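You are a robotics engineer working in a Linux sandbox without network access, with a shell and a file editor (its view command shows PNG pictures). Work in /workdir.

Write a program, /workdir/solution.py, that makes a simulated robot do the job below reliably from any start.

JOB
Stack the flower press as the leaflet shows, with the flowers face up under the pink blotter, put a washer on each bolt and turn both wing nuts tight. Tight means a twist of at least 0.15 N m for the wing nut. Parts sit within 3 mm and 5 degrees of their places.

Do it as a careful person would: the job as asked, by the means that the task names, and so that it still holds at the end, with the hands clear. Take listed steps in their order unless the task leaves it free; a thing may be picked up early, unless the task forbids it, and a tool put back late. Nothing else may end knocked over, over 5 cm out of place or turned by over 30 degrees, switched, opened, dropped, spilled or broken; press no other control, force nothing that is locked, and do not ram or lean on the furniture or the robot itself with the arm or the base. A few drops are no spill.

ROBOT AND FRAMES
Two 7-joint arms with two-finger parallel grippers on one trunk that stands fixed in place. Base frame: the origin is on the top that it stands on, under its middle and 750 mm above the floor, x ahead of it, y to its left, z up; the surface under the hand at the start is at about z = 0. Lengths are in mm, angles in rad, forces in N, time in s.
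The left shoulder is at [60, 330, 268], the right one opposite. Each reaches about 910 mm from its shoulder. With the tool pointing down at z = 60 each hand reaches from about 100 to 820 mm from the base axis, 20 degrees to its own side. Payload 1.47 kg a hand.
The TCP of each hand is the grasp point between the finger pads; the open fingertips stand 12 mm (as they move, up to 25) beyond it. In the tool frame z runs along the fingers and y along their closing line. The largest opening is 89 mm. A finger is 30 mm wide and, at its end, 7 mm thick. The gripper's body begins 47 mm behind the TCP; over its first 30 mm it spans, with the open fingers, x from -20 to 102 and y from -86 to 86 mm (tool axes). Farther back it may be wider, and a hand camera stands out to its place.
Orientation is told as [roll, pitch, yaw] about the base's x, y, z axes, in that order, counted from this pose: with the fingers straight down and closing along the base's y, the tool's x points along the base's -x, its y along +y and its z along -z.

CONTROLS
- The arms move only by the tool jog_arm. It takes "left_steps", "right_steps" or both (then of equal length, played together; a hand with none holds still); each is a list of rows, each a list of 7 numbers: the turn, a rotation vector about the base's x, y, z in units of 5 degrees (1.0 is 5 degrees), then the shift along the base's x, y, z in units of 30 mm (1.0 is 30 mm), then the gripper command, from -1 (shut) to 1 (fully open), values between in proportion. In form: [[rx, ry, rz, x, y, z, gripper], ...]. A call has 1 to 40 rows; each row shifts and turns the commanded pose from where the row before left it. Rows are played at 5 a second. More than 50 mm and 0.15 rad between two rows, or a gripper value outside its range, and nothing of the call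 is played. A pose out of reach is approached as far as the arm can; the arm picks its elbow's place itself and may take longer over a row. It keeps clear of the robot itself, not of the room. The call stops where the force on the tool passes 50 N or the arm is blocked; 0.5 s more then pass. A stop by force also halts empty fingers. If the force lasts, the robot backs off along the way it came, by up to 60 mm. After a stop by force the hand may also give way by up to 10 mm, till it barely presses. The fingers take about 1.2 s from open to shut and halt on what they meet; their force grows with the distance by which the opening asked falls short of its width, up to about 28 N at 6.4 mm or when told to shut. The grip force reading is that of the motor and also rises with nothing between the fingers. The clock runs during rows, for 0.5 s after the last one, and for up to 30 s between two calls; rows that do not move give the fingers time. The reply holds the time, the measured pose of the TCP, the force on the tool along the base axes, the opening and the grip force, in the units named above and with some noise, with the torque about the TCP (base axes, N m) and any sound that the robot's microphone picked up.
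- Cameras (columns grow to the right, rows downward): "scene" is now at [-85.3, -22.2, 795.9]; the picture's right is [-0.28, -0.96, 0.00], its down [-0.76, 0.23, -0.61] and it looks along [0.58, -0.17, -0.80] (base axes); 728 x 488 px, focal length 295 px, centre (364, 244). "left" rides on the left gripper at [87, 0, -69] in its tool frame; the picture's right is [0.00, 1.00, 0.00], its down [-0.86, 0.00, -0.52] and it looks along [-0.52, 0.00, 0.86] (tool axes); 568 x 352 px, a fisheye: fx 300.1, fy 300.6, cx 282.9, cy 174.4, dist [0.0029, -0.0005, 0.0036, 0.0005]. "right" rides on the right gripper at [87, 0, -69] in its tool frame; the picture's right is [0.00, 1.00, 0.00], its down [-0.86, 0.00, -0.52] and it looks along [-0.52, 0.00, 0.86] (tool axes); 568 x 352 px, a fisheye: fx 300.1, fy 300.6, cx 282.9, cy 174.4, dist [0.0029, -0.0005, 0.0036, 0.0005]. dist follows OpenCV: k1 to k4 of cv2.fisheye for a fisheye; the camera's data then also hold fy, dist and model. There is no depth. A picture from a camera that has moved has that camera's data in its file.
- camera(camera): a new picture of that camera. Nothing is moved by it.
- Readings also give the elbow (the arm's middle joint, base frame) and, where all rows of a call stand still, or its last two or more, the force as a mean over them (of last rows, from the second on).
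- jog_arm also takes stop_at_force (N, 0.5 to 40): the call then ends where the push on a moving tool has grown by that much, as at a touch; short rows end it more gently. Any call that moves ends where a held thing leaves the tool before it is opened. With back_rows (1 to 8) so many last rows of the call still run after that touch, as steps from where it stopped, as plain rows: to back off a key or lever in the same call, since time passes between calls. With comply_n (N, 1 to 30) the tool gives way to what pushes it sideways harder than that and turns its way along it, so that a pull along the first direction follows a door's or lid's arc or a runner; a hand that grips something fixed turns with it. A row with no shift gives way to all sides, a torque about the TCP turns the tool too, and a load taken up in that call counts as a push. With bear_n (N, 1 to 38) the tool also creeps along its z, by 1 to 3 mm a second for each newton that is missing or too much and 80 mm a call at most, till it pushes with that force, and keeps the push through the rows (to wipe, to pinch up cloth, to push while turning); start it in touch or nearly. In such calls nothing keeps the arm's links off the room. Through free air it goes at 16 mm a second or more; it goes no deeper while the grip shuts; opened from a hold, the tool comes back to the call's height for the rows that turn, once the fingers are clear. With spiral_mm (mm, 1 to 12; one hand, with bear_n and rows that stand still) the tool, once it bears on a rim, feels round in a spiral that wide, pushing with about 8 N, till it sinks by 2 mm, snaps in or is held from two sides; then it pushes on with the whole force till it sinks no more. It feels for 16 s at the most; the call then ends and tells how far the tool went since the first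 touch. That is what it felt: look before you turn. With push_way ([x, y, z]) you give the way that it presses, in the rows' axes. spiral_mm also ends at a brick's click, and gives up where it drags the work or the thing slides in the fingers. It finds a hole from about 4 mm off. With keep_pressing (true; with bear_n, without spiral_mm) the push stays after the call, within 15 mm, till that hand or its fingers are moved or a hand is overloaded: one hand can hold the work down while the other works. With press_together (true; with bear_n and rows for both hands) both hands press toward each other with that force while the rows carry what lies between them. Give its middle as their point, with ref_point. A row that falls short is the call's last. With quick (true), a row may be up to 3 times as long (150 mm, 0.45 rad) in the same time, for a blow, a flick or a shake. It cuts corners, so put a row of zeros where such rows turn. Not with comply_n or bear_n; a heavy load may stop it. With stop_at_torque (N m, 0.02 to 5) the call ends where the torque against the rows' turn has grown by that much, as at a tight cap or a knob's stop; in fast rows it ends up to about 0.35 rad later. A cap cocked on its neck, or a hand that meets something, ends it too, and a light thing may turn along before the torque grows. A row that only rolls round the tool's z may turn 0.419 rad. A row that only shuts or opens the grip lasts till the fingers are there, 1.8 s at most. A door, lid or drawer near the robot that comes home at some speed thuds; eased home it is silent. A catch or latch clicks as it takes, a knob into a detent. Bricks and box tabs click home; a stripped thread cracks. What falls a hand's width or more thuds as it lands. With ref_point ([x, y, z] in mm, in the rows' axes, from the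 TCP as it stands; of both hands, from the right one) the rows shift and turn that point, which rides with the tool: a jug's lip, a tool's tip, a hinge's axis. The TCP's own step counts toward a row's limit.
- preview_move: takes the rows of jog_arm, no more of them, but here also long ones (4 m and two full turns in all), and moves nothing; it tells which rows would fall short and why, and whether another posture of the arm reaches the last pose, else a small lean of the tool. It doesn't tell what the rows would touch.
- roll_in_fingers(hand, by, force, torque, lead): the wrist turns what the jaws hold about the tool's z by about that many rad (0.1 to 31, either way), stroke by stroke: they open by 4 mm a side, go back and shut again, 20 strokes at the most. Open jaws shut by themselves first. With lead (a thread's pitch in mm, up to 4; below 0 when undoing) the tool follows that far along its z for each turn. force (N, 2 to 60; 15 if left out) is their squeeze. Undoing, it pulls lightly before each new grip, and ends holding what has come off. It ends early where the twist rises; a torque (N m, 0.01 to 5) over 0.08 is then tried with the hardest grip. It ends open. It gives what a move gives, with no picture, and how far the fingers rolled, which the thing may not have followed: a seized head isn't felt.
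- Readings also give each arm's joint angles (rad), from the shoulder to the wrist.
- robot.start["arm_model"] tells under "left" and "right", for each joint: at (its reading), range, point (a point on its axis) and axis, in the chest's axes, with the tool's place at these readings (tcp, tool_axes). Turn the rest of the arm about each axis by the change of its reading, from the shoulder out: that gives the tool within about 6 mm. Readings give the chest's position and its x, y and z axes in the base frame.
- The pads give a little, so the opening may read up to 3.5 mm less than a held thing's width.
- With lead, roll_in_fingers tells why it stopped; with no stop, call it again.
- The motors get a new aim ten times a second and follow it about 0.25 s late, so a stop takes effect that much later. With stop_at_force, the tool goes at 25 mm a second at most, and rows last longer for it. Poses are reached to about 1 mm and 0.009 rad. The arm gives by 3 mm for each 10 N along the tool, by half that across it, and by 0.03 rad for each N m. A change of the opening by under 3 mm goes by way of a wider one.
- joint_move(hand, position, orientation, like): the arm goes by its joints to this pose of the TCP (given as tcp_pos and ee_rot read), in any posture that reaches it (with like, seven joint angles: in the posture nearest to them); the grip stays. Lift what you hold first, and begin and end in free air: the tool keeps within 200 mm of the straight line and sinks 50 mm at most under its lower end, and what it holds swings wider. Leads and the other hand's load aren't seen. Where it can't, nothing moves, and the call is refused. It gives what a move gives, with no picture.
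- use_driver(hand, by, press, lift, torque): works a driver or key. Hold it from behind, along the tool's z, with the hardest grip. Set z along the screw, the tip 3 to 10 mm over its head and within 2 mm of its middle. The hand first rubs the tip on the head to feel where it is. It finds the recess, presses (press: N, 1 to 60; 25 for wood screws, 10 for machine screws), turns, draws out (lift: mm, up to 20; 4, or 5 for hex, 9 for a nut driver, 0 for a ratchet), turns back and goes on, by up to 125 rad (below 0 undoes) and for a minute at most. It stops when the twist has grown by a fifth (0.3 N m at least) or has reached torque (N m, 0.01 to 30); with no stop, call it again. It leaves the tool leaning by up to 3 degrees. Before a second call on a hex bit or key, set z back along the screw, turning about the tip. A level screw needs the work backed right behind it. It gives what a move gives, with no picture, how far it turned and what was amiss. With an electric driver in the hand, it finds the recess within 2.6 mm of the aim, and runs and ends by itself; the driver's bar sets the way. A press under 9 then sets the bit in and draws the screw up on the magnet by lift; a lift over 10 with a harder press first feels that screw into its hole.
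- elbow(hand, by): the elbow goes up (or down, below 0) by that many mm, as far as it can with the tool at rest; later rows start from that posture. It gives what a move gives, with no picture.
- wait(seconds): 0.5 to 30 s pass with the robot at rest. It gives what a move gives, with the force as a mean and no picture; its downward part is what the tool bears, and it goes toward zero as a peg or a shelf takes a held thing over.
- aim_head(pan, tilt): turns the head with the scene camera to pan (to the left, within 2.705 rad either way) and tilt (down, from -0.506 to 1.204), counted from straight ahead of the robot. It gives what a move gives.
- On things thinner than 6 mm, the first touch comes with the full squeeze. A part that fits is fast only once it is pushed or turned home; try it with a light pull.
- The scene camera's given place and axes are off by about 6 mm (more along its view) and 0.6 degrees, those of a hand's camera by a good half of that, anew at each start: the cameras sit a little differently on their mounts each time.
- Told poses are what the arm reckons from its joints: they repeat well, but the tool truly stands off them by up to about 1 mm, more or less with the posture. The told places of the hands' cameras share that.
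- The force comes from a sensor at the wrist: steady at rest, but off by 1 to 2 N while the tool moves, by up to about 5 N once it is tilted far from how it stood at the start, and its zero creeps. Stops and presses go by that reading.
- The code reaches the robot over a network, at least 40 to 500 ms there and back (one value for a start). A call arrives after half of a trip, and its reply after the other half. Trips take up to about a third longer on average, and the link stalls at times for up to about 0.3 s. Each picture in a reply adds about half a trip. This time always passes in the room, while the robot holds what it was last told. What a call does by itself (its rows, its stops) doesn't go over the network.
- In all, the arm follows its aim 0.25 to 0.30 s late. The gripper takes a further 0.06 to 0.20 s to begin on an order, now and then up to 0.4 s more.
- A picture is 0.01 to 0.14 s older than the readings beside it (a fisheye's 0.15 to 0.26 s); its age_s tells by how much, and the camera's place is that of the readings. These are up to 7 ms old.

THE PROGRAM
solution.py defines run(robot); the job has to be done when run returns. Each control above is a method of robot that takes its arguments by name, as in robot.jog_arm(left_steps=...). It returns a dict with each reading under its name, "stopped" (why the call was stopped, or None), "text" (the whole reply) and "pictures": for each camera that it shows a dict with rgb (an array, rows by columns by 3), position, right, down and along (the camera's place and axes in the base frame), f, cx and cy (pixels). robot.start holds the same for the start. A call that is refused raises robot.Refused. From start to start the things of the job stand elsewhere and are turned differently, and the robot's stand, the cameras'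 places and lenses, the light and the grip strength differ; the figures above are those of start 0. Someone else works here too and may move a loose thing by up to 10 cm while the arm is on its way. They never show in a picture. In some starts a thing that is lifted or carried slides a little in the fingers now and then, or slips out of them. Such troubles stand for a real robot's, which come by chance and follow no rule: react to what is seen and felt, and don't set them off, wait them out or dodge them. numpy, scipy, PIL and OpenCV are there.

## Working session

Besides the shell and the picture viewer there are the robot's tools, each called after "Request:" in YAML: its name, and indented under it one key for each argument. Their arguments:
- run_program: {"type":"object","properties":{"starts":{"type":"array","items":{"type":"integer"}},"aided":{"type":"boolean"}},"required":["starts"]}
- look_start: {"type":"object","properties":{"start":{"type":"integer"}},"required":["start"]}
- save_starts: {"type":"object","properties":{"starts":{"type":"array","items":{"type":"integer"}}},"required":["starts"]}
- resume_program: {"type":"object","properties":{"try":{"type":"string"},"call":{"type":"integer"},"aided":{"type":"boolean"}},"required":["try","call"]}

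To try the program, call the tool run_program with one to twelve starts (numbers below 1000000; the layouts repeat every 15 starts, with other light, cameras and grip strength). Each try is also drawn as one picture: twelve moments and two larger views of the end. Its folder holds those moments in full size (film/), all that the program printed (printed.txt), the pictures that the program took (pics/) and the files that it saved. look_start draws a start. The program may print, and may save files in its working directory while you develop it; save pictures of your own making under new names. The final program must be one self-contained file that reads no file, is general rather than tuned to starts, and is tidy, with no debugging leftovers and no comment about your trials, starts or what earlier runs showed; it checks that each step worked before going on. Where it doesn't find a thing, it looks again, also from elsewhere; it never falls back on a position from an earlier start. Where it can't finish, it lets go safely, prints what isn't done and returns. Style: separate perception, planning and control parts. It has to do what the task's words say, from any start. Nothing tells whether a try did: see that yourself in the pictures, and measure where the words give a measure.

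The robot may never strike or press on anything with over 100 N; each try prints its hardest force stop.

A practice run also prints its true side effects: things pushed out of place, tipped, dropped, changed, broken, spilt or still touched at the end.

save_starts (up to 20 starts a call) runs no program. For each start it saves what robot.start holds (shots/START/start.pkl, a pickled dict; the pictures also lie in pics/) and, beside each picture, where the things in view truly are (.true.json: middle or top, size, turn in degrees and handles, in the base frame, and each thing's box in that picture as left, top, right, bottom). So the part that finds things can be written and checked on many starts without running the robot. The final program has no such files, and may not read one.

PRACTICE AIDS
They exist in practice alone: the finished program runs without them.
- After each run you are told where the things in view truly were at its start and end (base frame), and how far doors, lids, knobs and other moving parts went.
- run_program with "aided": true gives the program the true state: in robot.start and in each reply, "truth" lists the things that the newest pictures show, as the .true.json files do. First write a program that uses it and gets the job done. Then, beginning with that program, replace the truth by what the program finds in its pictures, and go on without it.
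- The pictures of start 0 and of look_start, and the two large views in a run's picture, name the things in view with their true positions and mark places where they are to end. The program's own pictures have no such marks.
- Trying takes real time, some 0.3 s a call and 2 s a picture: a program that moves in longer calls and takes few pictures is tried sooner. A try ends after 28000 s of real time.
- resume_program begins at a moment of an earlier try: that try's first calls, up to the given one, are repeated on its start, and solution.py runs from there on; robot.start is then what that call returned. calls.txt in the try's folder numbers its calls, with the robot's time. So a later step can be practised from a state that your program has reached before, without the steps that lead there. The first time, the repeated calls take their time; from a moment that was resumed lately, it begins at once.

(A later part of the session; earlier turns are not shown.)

```bash
cd /workdir; wc -l src/*.py; cat src/00_head.py; cat /tmp/sub.py; cat dev/mk.sh; cat dev/drop.py
```

```text
  183 src/00_head.py
  309 src/10_camera.py
  514 src/20_find.py
  373 src/30_plan.py
  151 src/40_hand.py
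  467 src/50_job.py
 1997 total
"""Assemble the flower press and tighten its wing nuts.

Lengths are in mm and angles in rad. The world frame is the robot's base frame with the table at z = 0.
A part's frame has its origin in the middle of its underside, x along its length and z up.
The hand frame has its origin in the TCP, x away from the camera, y along the closing line and z up the fingers.
"""
from dataclasses import dataclass, replace
from functools import partial
from itertools import product

import cv2
import numpy as np
from scipy.optimize import least_squares
from scipy.spatial.transform import Rotation

# ======================================================================================================================
# The kit
# ======================================================================================================================

SIZES = {
    "base": (150.0, 52.0, 14.0),
    "spacer": (148.0, 50.0, 4.0),
    "flower blotter": (148.0, 50.0, 4.0),
    "pink blotter": (148.0, 50.0, 4.0),
    "top": (150.0, 52.0, 9.0),
    "washer": (18.0, 18.0, 4.0),
    "nut": (32.0, 12.4, 17.0),
}
LEAFLET_ORDER = ("spacer", "flower blotter", "pink blotter", "spacer", "top")
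PLATES = frozenset(LEAFLET_ORDER)
KIT = LEAFLET_ORDER + ("washer", "washer", "nut", "nut")
ENDS = (1, -1)

BOLT_X, BOLT_RADIUS, BOLT_TIP_RADIUS, BOLT_TOP = 62.0, 3.0, 2.1, 54.0
PLATE_HOLE, WASHER_HOLE, NUT_HOLE = 3.5, 3.3, 3.2
HUB_RADIUS, HUB_HEIGHT, WING_THICKNESS = 6.1, 8.0, 3.1
WING_OUTLINE = ((5.3, 2.0), (9.0, 3.0), (13.0, 6.5), (15.7, 10.5), (16.0, 13.5), (15.0, 16.0), (13.0, 17.0),
                (11.0, 16.8), (9.5, 15.0), (5.3, 8.0))

BASE_FACE = 13.2
LEAFLET_WIDTH, LEAFLET_LENGTH, LEAFLET_LEAN = 420.0, 297.0, np.radians(27)

TABLE_EDGE = 640.0
MAT_SIZE = (250.0, 570.0, 8.0)
MAT_TOP = MAT_SIZE[2]
PLATE_REST = 16.0
PLATE_SEATS = ((-86.0, -195.0), (0.0, -195.0), (86.0, -195.0), (-86.0, 195.0), (0.0, 195.0))
MAT_FIXTURES = (
    [((x - 20, y + dy - 4, MAT_TOP), (x + 20, y + dy + 4, PLATE_REST)) for x, y in PLATE_SEATS for dy in (-40, 40)]
    + [((82, y - 3, MAT_TOP), (88, y + 3, 16)) for y in (160, 230)]
    + [((64.5, y - 5.5, MAT_TOP), (75.5, y + 5.5, 15)) for y in (-50, 50)]
    + [((68, y - 2, 15), (72, y + 2, 21)) for y in (-50, 50)]
)

UP = np.array([0.0, 0.0, 1.0])


class Trouble(Exception):
    """A step did not work; the caller may try it again."""


# ======================================================================================================================
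# Geometry
# ======================================================================================================================

def frame(x=0.0, y=0.0, z=0.0, roll=0.0, pitch=0.0, yaw=0.0):
    pose = np.eye(4)
    pose[:3, :3] = Rotation.from_euler("xyz", [roll, pitch, yaw]).as_matrix()
    pose[:3, 3] = x, y, z
    return pose


LEFTWARD = frame(yaw=np.pi / 2)


def nudge(six):
    """The pose that a shift and a rotation vector give."""
    pose = np.eye(4)
    pose[:3, :3] = cv2.Rodrigues(np.asarray(six[3:6], float))[0]
    pose[:3, 3] = six[:3]
    return pose


def shifted(pose, dx=0.0, dy=0.0, dz=0.0):
    """The pose moved along the world's axes."""
    return frame(dx, dy, dz) @ pose


def turned(pose, pivot, rotation_vector):
    """The pose turned about a point, with the rotation given along the world's axes."""
    return frame(*pivot) @ nudge(np.concatenate([np.zeros(3), rotation_vector])) @ frame(*-np.asarray(pivot)) @ pose


def inverse(pose):
    return np.linalg.inv(pose)


def carry(pose, points):
    return np.asarray(points, float) @ pose[:3, :3].T + pose[:3, 3]


def unit(vectors):
    return vectors / (np.linalg.norm(vectors, axis=-1, keepdims=True) + 1e-12)


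def angle_between(a, b):
    return float(np.arccos(np.clip(a @ b, -1, 1)))


def yaw_of(pose):
    return float(np.arctan2(pose[1, 0], pose[0, 0]))


def tilt_of(pose):
    return angle_between(pose[:3, 2], UP)


def levelled(pose, z=None):
    return frame(pose[0, 3], pose[1, 3], pose[2, 3] if z is None else z, yaw=yaw_of(pose))


def at_height(pose, z):
    return shifted(pose, dz=z - pose[2, 3])


def facing_as(pose, other):
    """Of the two equal poses of a part that looks the same after half a turn, the one nearer to `other`."""
    return pose if pose[:3, 0] @ other[:3, 0] >= 0 else pose @ frame(yaw=np.pi)


def apart(a, b):
    """The horizontal distance between two poses."""
    return float(np.hypot(*(a[:2, 3] - b[:2, 3])))


def wrap(angle, period=2 * np.pi):
    return (angle + period / 2) % period - period / 2


def ring(count, start=0.0, end=2 * np.pi):
    """Level unit vectors spread evenly over an arc."""
    angles = start + (np.arange(count) + 0.5) * (end - start) / count
    return np.stack([np.cos(angles), np.sin(angles), np.zeros(count)], 1)


def box_corners(low, high):
    return np.array([[x, y, z] for x in (low[0], high[0]) for y in (low[1], high[1]) for z in (low[2], high[2])], float)


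def box_points(low, high, spacing=3.5):
    """Points spread over the surface of a box."""
    ticks = [np.linspace(a, b, int((b - a) / spacing) + 2) for a, b in zip(low, high)]
    points = np.stack(np.meshgrid(*ticks), -1).reshape(-1, 3)
    return points[np.any((points == low) | (points == high), 1)]


def box_of(kind):
    length, width, height = SIZES[kind]
    return (-length / 2, -width / 2, 0.0), (length / 2, width / 2, height)


def finger_length(opening):
    """How far the fingertips stand beyond the TCP."""
    return float(np.interp(opening, [0, 18, 30, 40, 50, 60, 75, 89], [24.7, 25.1, 24.9, 24.1, 22.9, 21.1, 17.3, 12.2]))


def finger_boxes(opening):
    """Boxes (low, high) in the hand frame that enclose the fingers and their linkages."""
    half, tip = opening / 2, -finger_length(opening)
    sections = ((15, half, half + 7, tip, tip + 18), (15, half, half + 15, tip + 18, tip + 42),
                (21, half + 3, half + 24, tip + 36, tip + 52), (24, half + 3, max(half + 42, 60), tip + 48, 77))
    boxes = []
    for depth, inner, outer, bottom, top in sections:
        boxes.append(((-depth, inner, bottom), (depth, outer, top)))
        boxes.append(((-depth, -outer, bottom), (depth, -inner, top)))
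    return boxes


def gripper_boxes(opening):
    """The fingers, the camera with its bracket, the gripper's body and the wrist."""
    return finger_boxes(opening) + [((-104, -25, 47), (0, 25, 110)), ((-40, -55, 47), (40, 55, 160)),
                                    ((-60, -60, 160), (60, 60, 300))]

def sub(path, old, new, count=1):
    path='/workdir/src/'+path
    s=open(path).read()
    assert s.count(old)>=1, (path, old[:70])
    open(path,'w').write(s.replace(old,new,count))
def between(path, start, end, new):
    path='/workdir/src/'+path
    s=open(path).read()
    i=s.index(start); j=s.index(end,i) if end else len(s)
    open(path,'w').write(s[:i]+new+s[j:])
H,C,F,P,A,J='00_head.py 10_camera.py 20_find.py 30_plan.py 40_hand.py 50_job.py'.split()
#!/bin/sh
cd /workdir && cat src/*.py dev/devlib.py $1 > solution.py && python -m py_compile solution.py && python -m pyflakes solution.py 2>/dev/null | head

# ---- drop test: let parts fall at random points of their way; no tightening ----
import random, zlib
RNG=random.Random(); DROPPED=set(); STEP=[None]; PLAN={}
_p2=Hand._play
def _ddrop(self,stations,**o):
    who=callers(3)
    if self.load and not o and STEP[0] not in DROPPED and len(stations)>3 and ('sight_bolts' in who or 'thread' in who[:1] or (self.load.kind=='base' and 'put_down' in who[:1])):
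        key=STEP[0]
        if key not in PLAN: PLAN[key]=(RNG.choice([0,0,1,2]) if self.load.kind!='base' else 0) if RNG.random()<DROP_P else 99
        if PLAN[key]==0:
            DROPPED.add(key); k=RNG.randint(1,len(stations)-2)
            _p2(self,stations[:k]); keep=self.asked_opening; kind=self.load.kind; self.load=None
            dprint('  DROP',kind,P(self.pose))
            self.asked_opening=self.opening+5; _p2(self,stations[k:k+2]); self.asked_opening=keep
            raise Trouble(f'TEST the {kind} was let fall')
        PLAN[key]-=1
    return _p2(self,stations,**o)
Hand._play=_ddrop
DROP_P=0.45
_a2=Job.attempt
def _dattempt2(self,name,action):
    STEP[0]=name
    if name.startswith(('tight','trying')): return True
    return _a2(self,name,action)
Job.attempt=_dattempt2
_r2=run
def run(robot):
    RNG.seed(zlib.crc32(np.asarray(robot.start['pictures']['scene']['rgb']).tobytes())); _r2(robot)
```

```bash
cd /workdir; cat src/30_plan.py
```

```text
# ======================================================================================================================
# Planning
# ======================================================================================================================

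SHOULDER = np.array([60.0, 330.0])
ARM_REACH, WRIST_SPREAD = 700.0, 480.0
WRIST_RANGE, MAX_TILT, MAX_INWARD_LEAN = np.radians([150, 60, 32])
APPROACH, GROUND_GAP, FINGERTIPS = 24.0, 0.7, (15.0, 7.0)
TIPPING = np.radians(33)
WORK_PLACE = (-30.0, 0.0)
THREADING_TURN = np.radians(250)


def middle_yaw(side, pose):
    """The yaw at which the wrist of this arm (1 left, -1 right) is in the middle of its range."""
    x, y = pose[:2, 3] - SHOULDER * (1, side)
    return side * np.pi + float(np.arctan2(y, x))


def coordinates(side, pose):
    """Position, roll, pitch and yaw, with the yaw counted so that a straight way stays in the wrist's range."""
    roll, pitch, yaw = Rotation.from_matrix(pose[:3, :3]).as_euler("xyz")
    middle = middle_yaw(side, pose)
    return np.concatenate([pose[:3, 3], [roll, pitch, middle + wrap(yaw - middle)]])


def strain(side, pose):
    """A cost for an awkward pose of the hand; infinite where the arm is not to go."""
    twist = abs(wrap(yaw_of(pose) - middle_yaw(side, pose)))
    wrist = carry(pose, (0, 0, 250))[:2]
    outward = wrist - SHOULDER * (1, side)
    stretch = np.linalg.norm(outward)
    if twist > WRIST_RANGE or stretch > ARM_REACH or tilt_of(pose) > MAX_TILT + 1e-3 or abs(wrist[1]) > WRIST_SPREAD:
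        return np.inf
    if -pose[:2, 2] @ outward / stretch > np.sin(MAX_INWARD_LEAN):
        return np.inf
    return 0.5 * twist ** 2 + 0.05 * max(stretch - 640, 0) + 3 * tilt_of(pose)


def camera_pose(x, y, z, pitch):
    """The pose of a hand whose camera is at this place, on the side away from the robot."""
    return frame(x, y, z, pitch=pitch, yaw=np.pi) @ frame(87, 0, -69)


def survey_poses(side, second_round):
    places = ((450, 330, 280), (450, 170, 280)) if second_round else ((490, 270, 330), (490, 70, 330))
    return [camera_pose(x, side * y, z, np.radians(22)) for x, y, z in places]


def close_poses(point, wide):
    """Two poses from which a hand sees a thing past its fingers; `wide` for a thing as long as a plate."""
    ahead, aside, height = (8, 50, 140) if wide else (20, 40, 112)
    return [frame(point[0] - ahead, point[1] + way * aside, height, yaw=np.pi) for way in (-1, 1)]


def calibration_poses(side, plate):
    """Views of a plate from three sides and two heights."""
    across = wrap(yaw_of(plate) - np.pi / 2, np.pi)
    return [frame(*plate[:2, 3], z, yaw=across + side * quarters * np.pi / 2) @ frame(ahead, aside)
            for quarters, z, ahead, aside in ((1, 150, 0, 0), (1, 95, 0, 55), (1, 95, 0, -55), (2, 92, 20, 0), (3, 92, 0, 0))]


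def lies_on_rails(part, mat):
    place = carry(inverse(mat), part.pose[:3, 3])[:2]
    return part.kind in PLATES and np.linalg.norm(place - np.array(PLATE_SEATS), axis=1).min() < 14


class Obstacles:
    """The things of a scene as a cloud of points."""

    def __init__(self, scene, without=None):
        self.mat = scene.mat
        half = np.array(MAT_SIZE) / 2
        rim = box_points((-half[0], -half[1], MAT_TOP), (half[0], half[1], MAT_TOP))
        fixed = [rim[np.any(np.abs(rim[:, :2]) == half[:2], 1)]] + [box_points(*box) for box in MAT_FIXTURES]
        things = [carry(scene.mat, np.concatenate(fixed))]
        things += [part.points() for part in [scene.press, *scene.parts] if part is not None and part is not without]
        self.top = max(points[:, 2].max() for points in things)
        if scene.leaflet is not None:
            reach = LEAFLET_WIDTH / 2 + 12
            things.append(carry(scene.leaflet, box_points((4, -reach, 0), (4, reach, LEAFLET_LENGTH), 9)))
        self.points = np.unique(np.concatenate(things), axis=0)

    def ground(self, points):
        on_mat = np.all(np.abs(carry(inverse(self.mat), points)[..., :2]) < np.array(MAT_SIZE[:2]) / 2 + 1, -1)
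        return np.where(on_mat, MAT_TOP, 0.0)

    def over_ground(self, pose, boxes):
        corners = carry(pose, np.concatenate([box_corners(*box) for box in boxes]))
        return float(np.min(corners[:, 2] - self.ground(corners)))

    def clearance(self, pose, boxes, enough, above=-1.0):
        """The distance from the boxes to the nearest point higher than `above`, counted up to `enough`."""
        local = (self.points[self.points[:, 2] > above] - pose[:3, 3]) @ pose[:3, :3]
        low, high = np.array(boxes, float).transpose(1, 0, 2)
        near = local[np.all((local > low.min(0) - enough) & (local < high.max(0) + enough), 1)][:, None]
        gaps = np.linalg.norm(np.maximum(np.maximum(low - near, near - high), 0), axis=2)
        return float(gaps.min(initial=enough))


def cheapest(options, further_cost, count=6):
    """The best few of (cost, option) pairs, with a further cost that is worked out only where it can matter."""
    best = []
    for cost, option in sorted(options, key=lambda pair: pair[0]):
        if cost == np.inf or (len(best) == count and cost > best[-1][0]):
            break
        total = cost + further_cost(option)
        if total < np.inf:
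            best = sorted(best + [(total, option)], key=lambda pair: pair[0])[:count]
    return best


def crowding(clearance, least, enough):
    return np.inf if clearance < least else 20 * ((enough - clearance) / enough) ** 2


@dataclass
class Grip:
    """A place for the pads on a part: a frame between them, with y along their closing line.

    The fingertips should pass its origin by `depth`; their closing line may be off by up to the angle `slip`.
    """
    cost: float
    pose: np.ndarray
    width: float
    depth: float
    least_depth: float
    slip: float


@dataclass
class Grasp:
    """A pose of the hand in the part's frame. `on_ground`: the fingertips go down as far as the ground lets them."""
    pose: np.ndarray
    width: float
    opening: float
    on_ground: bool
    square: bool


def grips_of(kind):
    """A nut is taken by its wing tips, its hub or the faces of a wing; other parts across their width."""
    length, width, height = SIZES[kind]
    if kind == "nut":
        return [Grip(0, frame(z=13, yaw=np.pi / 2), length, 10.0, 1.0, 0.3),
                Grip(14, frame(z=6), 2 * HUB_RADIUS, 5.0, 2.4, 0.3),
                *(Grip(12, frame(end * 12.5, 0, 12.5), WING_THICKNESS, 5.0, 1.5, 0.0) for end in ENDS)]
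    if kind == "washer":
        return [Grip(0, frame(z=height, yaw=yaw), width, height + 5, 2.4, 0.5) for yaw in np.arange(12) * np.pi / 12]
    depth = height - 2 if kind == "base" else height + 6
    return [Grip(abs(x) / 3, frame(x, 0, height), width, depth, 2.4, 0.33)
            for x in (0, -12, 12, -24, 24, -38, 38, -52, 52)]


def hand_turns(grip):
    """Ways to turn the hand on a grip: closing along it or level, and leaning about that line by various angles."""
    across, up = grip.pose[:3, 1], grip.pose[:3, 2]
    if up[2] > 0.9999:
        return [grip.pose[:3, :3]]
    turns = []
    for line in [across] + ([unit(across * (1, 1, 0))] if 0.1 < abs(across[2]) < np.sin(grip.slip) else []):
        ahead = unit(np.cross(line, UP))
        upright = np.stack([ahead, line, np.cross(ahead, line)], 1)
        leans = [np.arctan2(up @ ahead, up @ upright[:, 2]), *np.radians(np.arange(-60, 61, 15))]
        turns += [upright @ frame(pitch=lean)[:3, :3] for lean in leans]
    return turns


def meets_grip_first(body, pose, width):
    """Whether no point of the body stands in the way of pads that close to this width."""
    x, y, z = carry(inverse(pose), body).T
    return not np.any((np.abs(x) < 16) & (z > -finger_length(width) - 1) & (np.abs(y) > width / 2 + 0.8))


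def can_be_set_upright(grasp_pose):
    """Whether the hand can lean far enough for the part to land on its foot; it leans less toward its camera."""
    return tilt_of(grasp_pose) < TIPPING + np.radians(56 if grasp_pose[2, 0] < 0 else 41)


def grasps_on(obstacles, side, part, grip):
    """The ways to set the hand on a grip that is given in the world's frame, as (cost, grasp)."""
    alongs = (0,) if grip.width > 40 else (0, -5, 5, -10, 10, -12.5, 12.5)
    for turn, flip, along, shallower in product(hand_turns(grip), (0, np.pi), alongs, (0, 3, 6)):
        pose = grip.pose.copy()
        pose[:3, :3] = turn
        pose = pose @ frame(along, 0, finger_length(grip.width) - grip.depth + shallower, yaw=flip)
        cost = strain(side, pose)
        if cost == np.inf:
            continue
        lift = max(GROUND_GAP - obstacles.over_ground(pose, finger_boxes(grip.width)[:2]), 0) / pose[2, 2]
        if grip.depth - shallower - lift < grip.least_depth or (shallower and lift):
            continue
        askew, slip = angle_between(turn[:, 2], grip.pose[:3, 2]), angle_between(turn[:, 1], grip.pose[:3, 1])
        square = askew < 0.05 and grip.cost < 10 and abs(along) < 6
        cost += grip.cost + 0.5 * abs(along) + 1.2 * (shallower + lift)
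        local = inverse(part.pose) @ pose @ frame(z=lift)
        cost += 0 if square else 12 + 8 * askew + 20 * slip + (0 if can_be_set_upright(local) else 25)
        for extra, room in ((0, 13), (2, 9), (5, 6)):
            yield cost + extra, Grasp(local, grip.width * np.cos(slip), grip.width + room, lift > 0, square)


def is_near(pose, other):
    return apart(pose, other) < 15 and np.abs(pose - other)[:3, :3].max() < 0.35


def plan_grasps(obstacles, side, part, misses=()):
    """The best grasps of a part for one hand, as (cost, grasp), leaving out poses near those that have missed."""
    body = part.points()

    def further_cost(grasp):
        pose, boxes = part.pose @ grasp.pose, gripper_boxes(grasp.opening)
        if any(is_near(pose, miss) for miss in misses):
            return np.inf
        if obstacles.over_ground(pose, boxes[2:]) < 2 or not meets_grip_first(body, pose, grasp.width + 3 * (grasp.width > 8)):
            return np.inf
        ways = ((pose, boxes), (pose, finger_boxes(grasp.width)), (pose @ frame(z=APPROACH / 2), boxes),
                (pose @ frame(z=APPROACH), boxes))
        return crowding(min(obstacles.clearance(*way, 5.0) for way in ways), 0.6, 5.0)

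    grips = [replace(grip, pose=part.pose @ grip.pose) for grip in grips_of(part.kind)]
    return cheapest([option for grip in grips for option in grasps_on(obstacles, side, part, grip)], further_cost)


def outlook(obstacles, side, part, way, distance):
    """A cost for the place to which a push takes a part: how hard it is to grasp there, and what is in its way."""
    box, lowest = box_of(part.kind), part.points()[:, 2].min()
    places = [shifted(part.pose, *(way * distance * share)) for share in (0.35, 0.7, 1)]
    if part.is_board and part.pose[:3, 2] @ way > 0.15:
        places[-1] = levelled(places[-1], float(obstacles.ground(places[-1][:3, 3])))
    shrunk = np.add(box[0], 1.5), np.subtract(box[1], 1.5)
    blocked = sum(obstacles.clearance(place, [shrunk], 1.0, above=lowest + 1) == 0 for place in places)
    grasps = plan_grasps(obstacles, side, replace(part, pose=places[-1]))
    room = obstacles.clearance(places[-1], [box], 30.0, above=lowest + 1)
    drops = obstacles.ground(places[-1][:3, 3]) < obstacles.ground(part.pose[:3, 3])
    if places[-1][0, 3] > TABLE_EDGE - 25:
        return np.inf
    return min([80] + [cost for cost, _ in grasps]) + crowding(room, 0, 30.0) + 25 * blocked + 15 * drops


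def push_tracks(obstacles, side, part, way, distance):
    """Tracks on which the shut fingers, just above what is under them, meet a part: (cost, (first pose, last pose))."""
    track = frame(*part.points().mean(0)[:2], yaw=np.arctan2(way[1], way[0]))
    body, others = carry(inverse(track), part.points()), carry(inverse(track), obstacles.points)
    for quarters, aside, gap in product(range(4), (0, -6, 6, -12, 12, -20, 20, -35, 35), (2.5, 9)):
        half_length, half_width = FINGERTIPS[::-1] if quarters % 2 else FINGERTIPS
        met = body[np.abs(body[:, 1] - aside) < half_width - 2]
        if len(met) < 10:
            continue
        edge = met[:, 0].min()
        first = track @ frame(edge - gap - half_length, aside, yaw=quarters * np.pi / 2)
        last = shifted(first, *(way * (gap + distance)))
        under = ((np.abs(others[:, 1] - aside) < half_width + 1) & (others[:, 0] < edge + distance + 1)
                 & (others[:, 0] > edge - gap - 2 * half_length - 1))
        floor = others[under, 2].max(initial=obstacles.ground(np.array([first[:3, 3], last[:3, 3]])).max())
        if met[met[:, 0] < edge + 5, 2].max() > floor + 2.5:
            first, last = (at_height(pose, floor + GROUND_GAP + finger_length(0.0)) for pose in (first, last))
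            lever = max(abs(aside) + 6 - half_width, 0) / np.ptp(body[:, 1])
            yield strain(side, first) + 0.1 * abs(aside) + 80 * lever + 0.15 * distance, (first, last)


def plan_pushes(scene, side, part, misses):
    """The best pushes that bring a part to where it can be grasped, as (cost, (first pose, last pose))."""
    obstacles, everything, boxes = Obstacles(scene, part), Obstacles(scene), gripper_boxes(0.0)
    if part.is_board:
        ways = [sign * unit(part.pose[:3, axis] * (1, 1, 0)) for axis in (0, 1) for sign in (1, -1)]
    else:
        ways = ring(8, yaw_of(scene.press.pose) - np.pi / 8, yaw_of(scene.press.pose) + np.pi * 15 / 8)
    options = []
    for way, distance in product(ways, (28, 45, 62) if part.is_board else (30, 60, 100)):
        tracks = list(push_tracks(obstacles, side, part, way, distance))
        prospect = outlook(obstacles, side, part, way, distance) if tracks else np.inf
        options += [(cost + prospect, track) for cost, track in tracks]

    def further_cost(track):
        first, last = track
        tips = first[2, 3] - finger_length(0.0)
        rooms = [everything.clearance(shifted(first, dz=up), boxes, 5.0, above=tips) for up in (0, 12, 24)]
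        rooms += [obstacles.clearance(shifted(first, *shift), boxes, 5.0, above=tips)
                  for shift in np.linspace(0, last[:3, 3] - first[:3, 3], 5)]
        return crowding(min(rooms), 0.8, 5.0) + 25 * sum(is_near(first, miss) for miss in misses)

    return cheapest(options, further_cost)


def work_room(obstacles, press):
    """How crowded the room is that the hands need around a press at this pose."""
    fingers = obstacles.clearance(press, [((-95, -46, 0), (95, 46, 60))], 24.0, above=press[2, 3] + 0.5)
    cameras = obstacles.clearance(press, [((-170, -104, 118), (170, 104, 180))], 24.0)
    return crowding(min(fingers, cameras), 0, 24.0)


def lies_fit_for_work(scene):
    """Whether the press lies flat in the middle of the mat with one end toward each arm."""
    x, y = carry(inverse(scene.mat), scene.press.pose[:3, 3])[:2]
    askew = wrap(yaw_of(scene.press.pose) - yaw_of(scene.mat) - np.pi / 2, np.pi)
    return scene.press.lies_flat() and -100 < x < -10 and abs(y) < 45 and abs(askew) < 0.2


def resting_places(obstacles, scene, load, start):
    """Where a part may be put down, as (cost, pose): the press where it is built, a plate on rails, others on the mat."""
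    if load.kind == "base":
        places = [(0.04 * np.hypot(x - WORK_PLACE[0], y - WORK_PLACE[1]), scene.mat @ frame(x, y, MAT_TOP, yaw=np.pi / 2))
                  for x in range(-90, -14, 5) for y in range(-30, 31, 10)]
        places = [(cost + work_room(obstacles, pose), pose) for cost, pose in places]
        return [(cost, pose @ frame(yaw=yaw)) for cost, pose in places for yaw in (0, np.pi)]
    if load.kind in PLATES:
        spots = [scene.mat @ frame(x, y, PLATE_REST, yaw=np.pi / 2) for x, y in PLATE_SEATS]
        yaws, box = (0, np.pi), box_of(load.kind)
    else:
        spots = [scene.mat @ frame(x, y, MAT_TOP) for x in range(-75, 76, 25) for y in range(-250, 251, 25)]
        spots = [spot for spot in spots if np.any(np.abs(carry(inverse(scene.press.pose), spot[:3, 3])[:2]) > (130, 65))]
        yaws, box = np.radians(np.arange(0, 360, 30)), ((-12, -12, 0), (12, 12, 17))
    places = [(crowding(obstacles.clearance(spot, [box], 30.0, above=spot[2, 3] + 0.5), 4, 30.0) + 0.02 * apart(spot, start), spot)
              for spot in spots]
    return [(cost, spot @ frame(yaw=yaw)) for cost, spot in sorted(places, key=lambda pair: pair[0])[:12] for yaw in yaws]


def plan_put_downs(scene, side, load, opening, start):
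    """The best poses of a hand for letting go of its load, with the load as level as the hand can make it.

    A load that will topple is laid with its top away from the robot, where the next grasp can lean over it.
    """
    obstacles = Obstacles(scene, scene.press if load.kind == "base" else None)
    boxes = gripper_boxes(opening + 10)
    options = []
    for cost, place in resting_places(obstacles, scene, load, start):
        level = place @ inverse(load.pose)
        for short in np.arange(0, max(tilt_of(level), 0.01), 0.11):
            pose = turned(level, place[:3, 3], unit(np.cross(level[:3, 2], UP)) * short)
            pose = shifted(pose, dz=place[2, 3] - replace(load, pose=pose @ load.pose).points()[:, 2].min())
            drop = max(GROUND_GAP - obstacles.over_ground(pose, boxes), 0)
            toppling = 40 - 10 * (pose @ load.pose)[0, 2] if short > TIPPING else 20 * short
            options.append((cost + strain(side, pose) + toppling + 1.5 * drop, shifted(pose, dz=drop)))
    return cheapest(options, lambda pose: crowding(obstacles.clearance(pose, boxes, 5.0), 0.6, 5.0))


def plan_way(obstacles, side, start, goal, boxes):
    """Poses that lead up, across above all things and clear of the leaflet, and down."""
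    corners = np.concatenate([box_corners(*box) for box in boxes])
    hanging = max(-(corners @ pose[2, :3]).min() for pose in (start, goal))
    for height in np.arange(obstacles.top + hanging + 8, 380, 15):
        ends = [at_height(pose, max(pose[2, 3], height)) for pose in (start, goal)]
        way = np.linspace(coordinates(side, ends[0]), coordinates(side, ends[1]), 25)[1:-1]
        if all(obstacles.clearance(frame(*station), boxes, 15.0, above=obstacles.top) >= 12 for station in way):
            break
    return [*ends, goal]


def holding_pose(press, end):
    """Where a hand grips the press at this end, leaning outward so that the other hand has room at the far bolt."""
    return press.pose @ frame(yaw=0 if end > 0 else np.pi) @ frame(72, 0, 28, pitch=np.radians(60))


def threading_pose(side, press, load, end):
    """The pose of a plate (`end` 0), a washer or a nut just above the bolt tips, turned to suit the wrist."""
    point = press.bolt(end, BOLT_TOP + 3)
    if end == 0:
        poses = [frame(*point, yaw=yaw_of(press.pose) + half) for half in (0, np.pi)]
        return min(poses, key=lambda pose: strain(side, pose @ inverse(load.pose)))
    wound_up = THREADING_TURN / 2 if load.kind == "nut" else 0
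    return frame(*point, yaw=middle_yaw(side, frame(*point)) + wound_up + yaw_of(load.pose))


def sighting_poses(press, target, load, end):
    """Two poses from which the camera sees the bolts past the load that is to go on them."""
    yaw = yaw_of(target @ inverse(load.pose))
    height = press.bolt(end)[2] + 14 - load.pose[2, 3]
    if end == 0:
        near = 1 if np.cos(yaw - yaw_of(press.pose)) < 0 else -1
        return [frame(*press.bolt(way * near)[:2], height, yaw=yaw) @ frame(50, way * 45) for way in (1, -1)]
    return [frame(*press.bolt(end)[:2], height, yaw=yaw) @ frame(50, way * 25) for way in (1, -1)]
```

```bash
cd /workdir; cat src/40_hand.py; cat src/50_job.py | head -250
```

```text
# ======================================================================================================================
# Control: one arm with its gripper and camera
# ======================================================================================================================

TURN_UNIT, SHIFT_UNIT, FULL_OPENING, MAX_ROWS = np.radians(5), 30.0, 89.0, 40
FREE_HEIGHT = 210.0
REST_PLACE, REST_JOINTS = (400.0, 340.0, 300.0), np.radians([27, -30, -22, 131, -12, 77, 10])


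class Hand:
    """Moves one hand along straight lines and keeps track of its commanded and its measured pose.

    `load` is the part between the fingers, with its pose in the hand's frame.
    """

    def __init__(self, robot, name):
        self.robot, self.name = robot, name
        self.side = 1 if name == "left" else -1
        self.mount = np.eye(4)
        self.reply = robot.start
        self.aim = coordinates(self.side, self.pose)
        self.asked_opening = min(self.opening, FULL_OPENING)
        self.load = None
        self.resting = False

    def _reading(self, what):
        return self.reply[f"{self.name}_{what}"]

    @property
    def pose(self):
        return frame(*self._reading("tcp_pos"), *self._reading("ee_rot"))

    @property
    def opening(self):
        return float(self._reading("width"))

    @property
    def twist(self):
        """The torque with which the work resists a clockwise turn."""
        return float(self._reading("torque")[2])

    @property
    def load_pose(self):
        return self.pose @ self.load.pose

    def grips(self):
        return self.opening > self.asked_opening + 1.5

    def _stations(self, poses, step, turn):
        stations = [self.aim]
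        for pose in poses:
            goal = coordinates(self.side, pose)
            way = goal - stations[-1]
            count = int(np.ceil(max(np.linalg.norm(way[:3]) / step, np.abs(way[3:]).sum() / turn, 1e-6)))
            stations += list(np.linspace(stations[-1], goal, count + 1)[1:])
        return stations[1:]

    def _rows(self, stations):
        command = float(np.clip(2 * self.asked_opening / FULL_OPENING - 1, -1, 1))
        rows = []
        for last, station in zip([self.aim, *stations], stations):
            turn = Rotation.from_euler("xyz", station[3:]) * Rotation.from_euler("xyz", last[3:]).inv()
            rows.append([*(turn.as_rotvec() / TURN_UNIT), *((station[:3] - last[:3]) / SHIFT_UNIT), command])
        return {f"{self.name}_steps": np.array(rows).tolist()}

    def _play(self, stations, **options):
        """Send one row for each station. Returns whether the stop asked for was met; any other stop is trouble."""
        self.resting = False
        for first in range(0, len(stations), MAX_ROWS):
            some = stations[first:first + MAX_ROWS]
            self.reply = self.robot.jog_arm(**self._rows(some), **options)
            stopped = self.reply["stopped"]
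            self.aim = coordinates(self.side, self.pose) if stopped else some[-1].copy()
            if "bear_n" in options:
                self.aim[2] = self.pose[2, 3]
            if self.load and not self.grips():
                kind, self.load = self.load.kind, None
                raise Trouble(f"the {kind} slipped out of the fingers")
            if stopped and not any(option.startswith("stop_at") for option in options):
                raise Trouble(f"the {self.name} hand was {stopped}")
            if stopped:
                return True
        return False

    def can_reach(self, *poses):
        stations = self._stations(poses, 150.0, 0.6)
        return "fall short" not in self.robot.preview_move(**self._rows(stations))["text"]

    def move(self, *poses, step=35.0, turn=0.14, rest=2, **options):
        """Go through the poses in steps of at most this length and turn. Returns whether a stop asked for was met."""
        stations = self._stations(poses, step, turn)
        if self._play(stations + stations[-1:] * rest, **options):
            return True
        if np.linalg.norm(self.pose[:3, 3] - self.aim[:3]) > 10:
            self.aim = coordinates(self.side, self.pose)
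            raise Trouble(f"the {self.name} hand did not get to its place")
        return False

    def settle(self, pose, tolerance=0.45, tries=3):
        """Correct the commanded pose till the measured one agrees with this one."""
        for _ in range(tries):
            miss = coordinates(self.side, pose) - coordinates(self.side, self.pose)
            if np.hypot(*miss[:2]) < tolerance and abs(miss[5]) * BOLT_X < 1.5 * tolerance:
                return
            miss[3:5] = 0
            self._play([self.aim + 0.8 * miss])

    def advance(self, distance, force, step, way=-UP):
        """Go straight on till the push has grown by `force`. Returns whether something was touched."""
        return self.move(shifted(frame(*self.aim), *(way * distance)), step=step, rest=0, stop_at_force=force)

    def lift(self, distance, step=15.0):
        self.move(shifted(frame(*self.aim), dz=distance), step=step, rest=0)

    def turn_about(self, point, angle, step, **options):
        """Turn about the vertical through a point. Returns whether a stop asked for was met."""
        angles = np.linspace(0, angle, int(np.ceil(abs(angle) / step)) + 1)[1:]
        start = frame(*self.aim)
        return self.move(*(turned(start, point, UP * angle) for angle in angles), turn=2 * step, rest=0, **options)

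    def set_opening(self, opening):
        self.asked_opening = opening
        self._play([self.aim] * 2)

    def release(self, room=12.0):
        self.load = None
        self.set_opening(min(self.opening + room, FULL_OPENING))

    def pause(self):
        self.reply = self.robot.wait(seconds=0.5)

    def park(self):
        """Go up, then by the joints to the side, in a posture that keeps shoulder and elbow off the things around."""
        if self.resting:
            return
        if self.aim[2] < FREE_HEIGHT - 10:
            self.lift(FREE_HEIGHT - self.aim[2], step=25.0)
        x, y, z = REST_PLACE
        self.reply = self.robot.joint_move(hand=self.name, position=[x, self.side * y, z],
                                           orientation=[0, 0, self.side * np.pi], like=REST_JOINTS.tolist())
        self.aim = coordinates(self.side, self.pose)
        self.resting = True

    def look(self):
        self.reply = {**self.reply, **self.robot.camera(camera=self.name)}
        view = View(self.reply["pictures"][self.name], self.mount)
        view.hide(self.pose, finger_boxes(self.opening), margin=4)
        view.clear[-22:] = 0
        return view


# ======================================================================================================================
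# Control: the job
# ======================================================================================================================

ATTEMPTS = 12
SQUEEZE = {"base": 7.0, "top": 7.0, "nut": 6.0}
LIGHT_SQUEEZE = 4.5
FORK_OPENING, CLEAR_OF_WINGS = 13.5, 42.0
TIGHT, MAX_STROKES = 0.33, 26
SIDE_NAMES = {1: "left", -1: "right"}


class Job:
    def __init__(self, robot):
        self.robot = robot
        self.hands = {side: Hand(robot, name) for side, name in SIDE_NAMES.items()}
        self.scene = None
        self.doubts, self.misses = [], []

    # ---- Getting about ----

    def obstacles(self, hand):
        carries_press = hand.load is not None and hand.load.kind == "base"
        return Obstacles(self.scene, self.scene.press if carries_press else None)

    def way_to(self, hand, goal):
        boxes = gripper_boxes(hand.asked_opening)
        if hand.load:
            points = hand.load.points()
            boxes.append((points.min(0), points.max(0)))
        return plan_way(self.obstacles(hand), hand.side, frame(*hand.aim), goal, boxes)

    def travel(self, hand, goal):
        hand.move(*self.way_to(hand, goal))

    def take(self, side):
        """The hand of this side in its rest posture, with the other one out of its way."""
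        for hand in (self.hands[-side], self.hands[side]):
            hand.park()
        return self.hands[side]

    def take_nearer(self, pose):
        return self.take(1 if pose[1, 3] > 0 else -1)

    # ---- Looking ----

    def views_from_above(self, side, second_round=False):
        hand = self.take(side)
        hand.asked_opening = 0.0
        views = []
        for pose in survey_poses(side, second_round):
            hand.move(pose)
            views.append(hand.look())
        return views

    def survey(self, thorough=False):
        rounds = (False, True) if thorough else (False,)
        views = [view for second in rounds for side in (-1, 1) for view in self.views_from_above(side, second)]
        self.scene = read_scene(views, self.scene, thorough)
        if self.scene is None:
            raise Trouble("the mat is not in view")

    def close_views(self, hand, point, wide):
        hand.asked_opening = 0.0
        views = []
        for pose in sorted(close_poses(point, wide), key=lambda pose: apart(pose, hand.pose)):
            self.travel(hand, pose)
            views.append(hand.look())
        return views

    def see_press(self, hand):
        """Bring the press's pose and state up to date. Returns whether it was seen."""
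        press = replace(self.scene.press, pose=facing_as(self.scene.press.pose, LEFTWARD), sure=False)
        found = read_press(self.close_views(hand, press.pose[:3, 3], True), press)
        self.scene.press = found or press
        return found is not None

    def calibrate(self, side):
        """Find out how this hand's camera sits, from several views of a plate on its rails."""
        if self.scene is None:
            self.survey()
        plates = [part for part in find_boards(self.views_from_above(side), [PLATE_REST + 4])
                  if lies_on_rails(part, self.scene.mat)]
        if not plates:
            raise Trouble("no plate is seen on its rails")
        hand = self.hands[side]
        plate = min(plates, key=lambda part: apart(part.pose, frame(520, side * 250)) + self.doubt(part))
        fits = []
        for pose in calibration_poses(side, plate.pose):
            self.travel(hand, pose)
            fits.append(fit_level_plate(hand.look(), replace(plate, pose=fits[0].pose) if fits else plate))
        mount, pose, miss = calibrate_mount(fits, PLATE_REST)
        if min(fit.support for fit in fits) < 0.55 or miss > 0.45 or not lies_on_rails(replace(plate, pose=pose), self.scene.mat):
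            self.doubts.append(plate.pose)
            raise Trouble("the views of the plate do not agree")
        hand.mount = mount

    def doubt(self, part):
        """A cost for a part at a place where a closer look has failed before."""
        return 1000 * sum(apart(part.pose, pose) < 15 for pose in self.doubts)

    def choose(self, kind, point):
        """The loose part of this kind that lies nearest to a point; a plate that is off its rails comes first."""
        if not any(part.kind == kind for part in self.scene.parts):
            self.survey(thorough=True)
        parts = [part for part in self.scene.parts if part.kind == kind]
        if not parts:
            raise Trouble(f"no {kind} is to be seen")
        return min(parts, key=lambda part: apart(part.pose, frame(*point)) + self.doubt(part)
                   + 300 * lies_on_rails(part, self.scene.mat))

    def follow_load(self, hand, view):
        """Bring the load's pose in the fingers up to date. Returns how far it has moved there, or None."""
        found = fit_held(view, replace(hand.load, pose=hand.load_pose), hand.pose)
        if found is None:
            return None
        ends = np.array([(-1, 0, 0), (1, 0, 0)]) * SIZES[found.kind][0] / 2
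        moved = np.linalg.norm(carry(found.pose, ends) - carry(hand.load_pose, ends), axis=1).max()
        hand.load.pose = inverse(hand.pose) @ found.pose
        return moved

    # ---- Picking up and putting down ----

    def pick_up(self, part):
        """Returns the hand that holds the part and whether the part sits square in it."""
        hand = self.take_nearer(part.pose)
        found = fit_part(self.close_views(hand, part.pose[:3, 3], part.is_board), part)
        if found is None:
            self.doubts.append(part.pose)
            raise Trouble(f"the {part.kind} is not where it was seen")
        part.pose = found.pose
        obstacles = Obstacles(self.scene, part)
        plans = [(cost + (0 if side == hand.side else 5), side, grasp)
                 for side in SIDE_NAMES for cost, grasp in plan_grasps(obstacles, side, part, self.misses)]
        for _, side, grasp in sorted(plans, key=lambda plan: plan[0]):
            hand, goal = hand if side == hand.side else self.take(side), part.pose @ grasp.pose
            hand.asked_opening = grasp.opening
            way = self.way_to(hand, goal @ frame(z=APPROACH))
            if hand.can_reach(*way, goal):
                hand.move(*way)
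                self.close_on(hand, part, grasp)
                return hand, grasp.square
        self.push(hand, part)
        raise Trouble(f"the fingers had no room at the {part.kind}")

    def push(self, hand, part):
        """Push a part with the shut fingers to where it can be grasped."""
        plans = [(cost + (0 if side == hand.side else 5), side, track)
                 for side in SIDE_NAMES for cost, track in plan_pushes(self.scene, side, part, self.misses)]
        for _, side, (first, last) in sorted(plans, key=lambda plan: plan[0]):
            hand = hand if side == hand.side else self.take(side)
            hand.asked_opening = 0.0
            way = self.way_to(hand, shifted(first, dz=APPROACH))
            if not hand.can_reach(*way, first, last):
                continue
            self.misses.append(first)
            hand.move(*way)
            hand.settle(way[-1])
            touched = hand.advance(APPROACH - 3, 3.0, 3.0) or hand.advance(5, 2.0, 0.8)
            if hand.pose[2, 3] < first[2, 3] + 2.5:
                hand.lift(1.0 if touched else 2.0)
                shift = last[:3, 3] - first[:3, 3]
                hand.advance(np.linalg.norm(shift), 6.0, 3.0, unit(shift))
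                hand.advance(2, 6.0, 2.0, -unit(shift))
            return

    def close_on(self, hand, part, grasp):
        """From just above a part: look once more, go down, grip and lift."""
        shift, turn = 1.5, 1e-5 if part.kind == "washer" else 0.03
        fit = fit_outline([hand.look()], part.outline, part.pose, level_slack(shift, turn), (6, 3, 2.5, 2))
        if fit.support < 0.45:
            raise Trouble(f"the {part.kind} has moved")
        goal = fit.pose @ grasp.pose
        down = -goal[:3, 2]
        hand.settle(goal @ frame(z=APPROACH))
        self.misses.append(goal)
        if not hand.advance(APPROACH - (4 if grasp.on_ground else 0), 4.0, 3.0, down) and grasp.on_ground:
            hand.advance(9, 2.5, 0.8, down)
        if (goal[:3, 3] - hand.pose[:3, 3]) @ down > 2.5:
            raise Trouble(f"a finger met something on its way to the {part.kind}")
        if grasp.on_ground:
            hand.lift(max(finger_length(grasp.width) - finger_length(grasp.opening), 0) + 0.2)
        hand.set_opening(max(grasp.width - SQUEEZE.get(part.kind, LIGHT_SQUEEZE), 0))
        if not hand.grips():
            raise Trouble(f"the fingers missed the {part.kind}")
        self.misses.pop()
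        held = inverse(hand.pose) @ fit.pose
        hand.load = replace(part, pose=shifted(held, dy=-carry(held, (0, 0, SIZES[part.kind][2] / 2))[1] * grasp.square))
        self.scene.parts = [other for other in self.scene.parts if other is not part]
        hand.lift(10, step=3.0)

    def put_down(self, hand):
        """Lay the load on a free place."""
        load = hand.load
        for _, goal in plan_put_downs(self.scene, hand.side, load, hand.opening, hand.load_pose):
            way = self.way_to(hand, shifted(goal, dz=10))
            if hand.can_reach(*way, goal):
                break
        else:
            raise Trouble(f"there is no place to put the {load.kind}")
        hand.move(*way, step=25.0)
        hand.advance(12, 3.0, 1.2)
        laid = replace(load, pose=levelled(hand.load_pose, PLATE_REST if load.kind in PLATES else MAT_TOP))
        hand.release(10)
        if load.kind == "base":
            self.scene.press = laid
        else:
            self.scene.parts.append(laid)
        hand.move(frame(*hand.aim) @ frame(z=APPROACH), step=8.0, rest=0)

    def fetch(self, kind, point):
        """Pick up a part so that it sits square in the fingers, if need be by laying it straight first."""
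        for _ in range(4):
            hand, square = self.pick_up(self.choose(kind, point))
            hand.lift(25)
            seen = self.follow_load(hand, hand.look()) is not None
            if square and seen and tilt_of(hand.load.pose) < 0.2:
                return hand
            self.put_down(hand)
        raise Trouble(f"the {kind} does not sit square in the fingers")

    # ---- Building the press ----

    def place_base(self):
        self.survey()
        if self.scene.press is None:
            self.survey(thorough=True)
        if self.scene.press is None:
            raise Trouble("the base is not to be seen")
        if not lies_fit_for_work(self.scene) or work_room(Obstacles(self.scene, self.scene.press), self.scene.press.pose) > 5:
            self.move_press()
        elif not self.see_press(self.take_nearer(self.scene.press.pose)):
            raise Trouble("the base is not where it was seen")

    def move_press(self):
        hand, _ = self.pick_up(self.scene.press)
        self.put_down(hand)
        if not (self.see_press(hand) and lies_fit_for_work(self.scene)):
            raise Trouble("the base does not lie where it was put")

    def ready_press(self):
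        if not lies_fit_for_work(self.scene):
            self.move_press()
        return self.scene.press

    def sight_bolts(self, hand, end):
        """Measure the bolts and the load with the same camera. Returns the load's pose just above the tips."""
        press, views = self.scene.press, []
```

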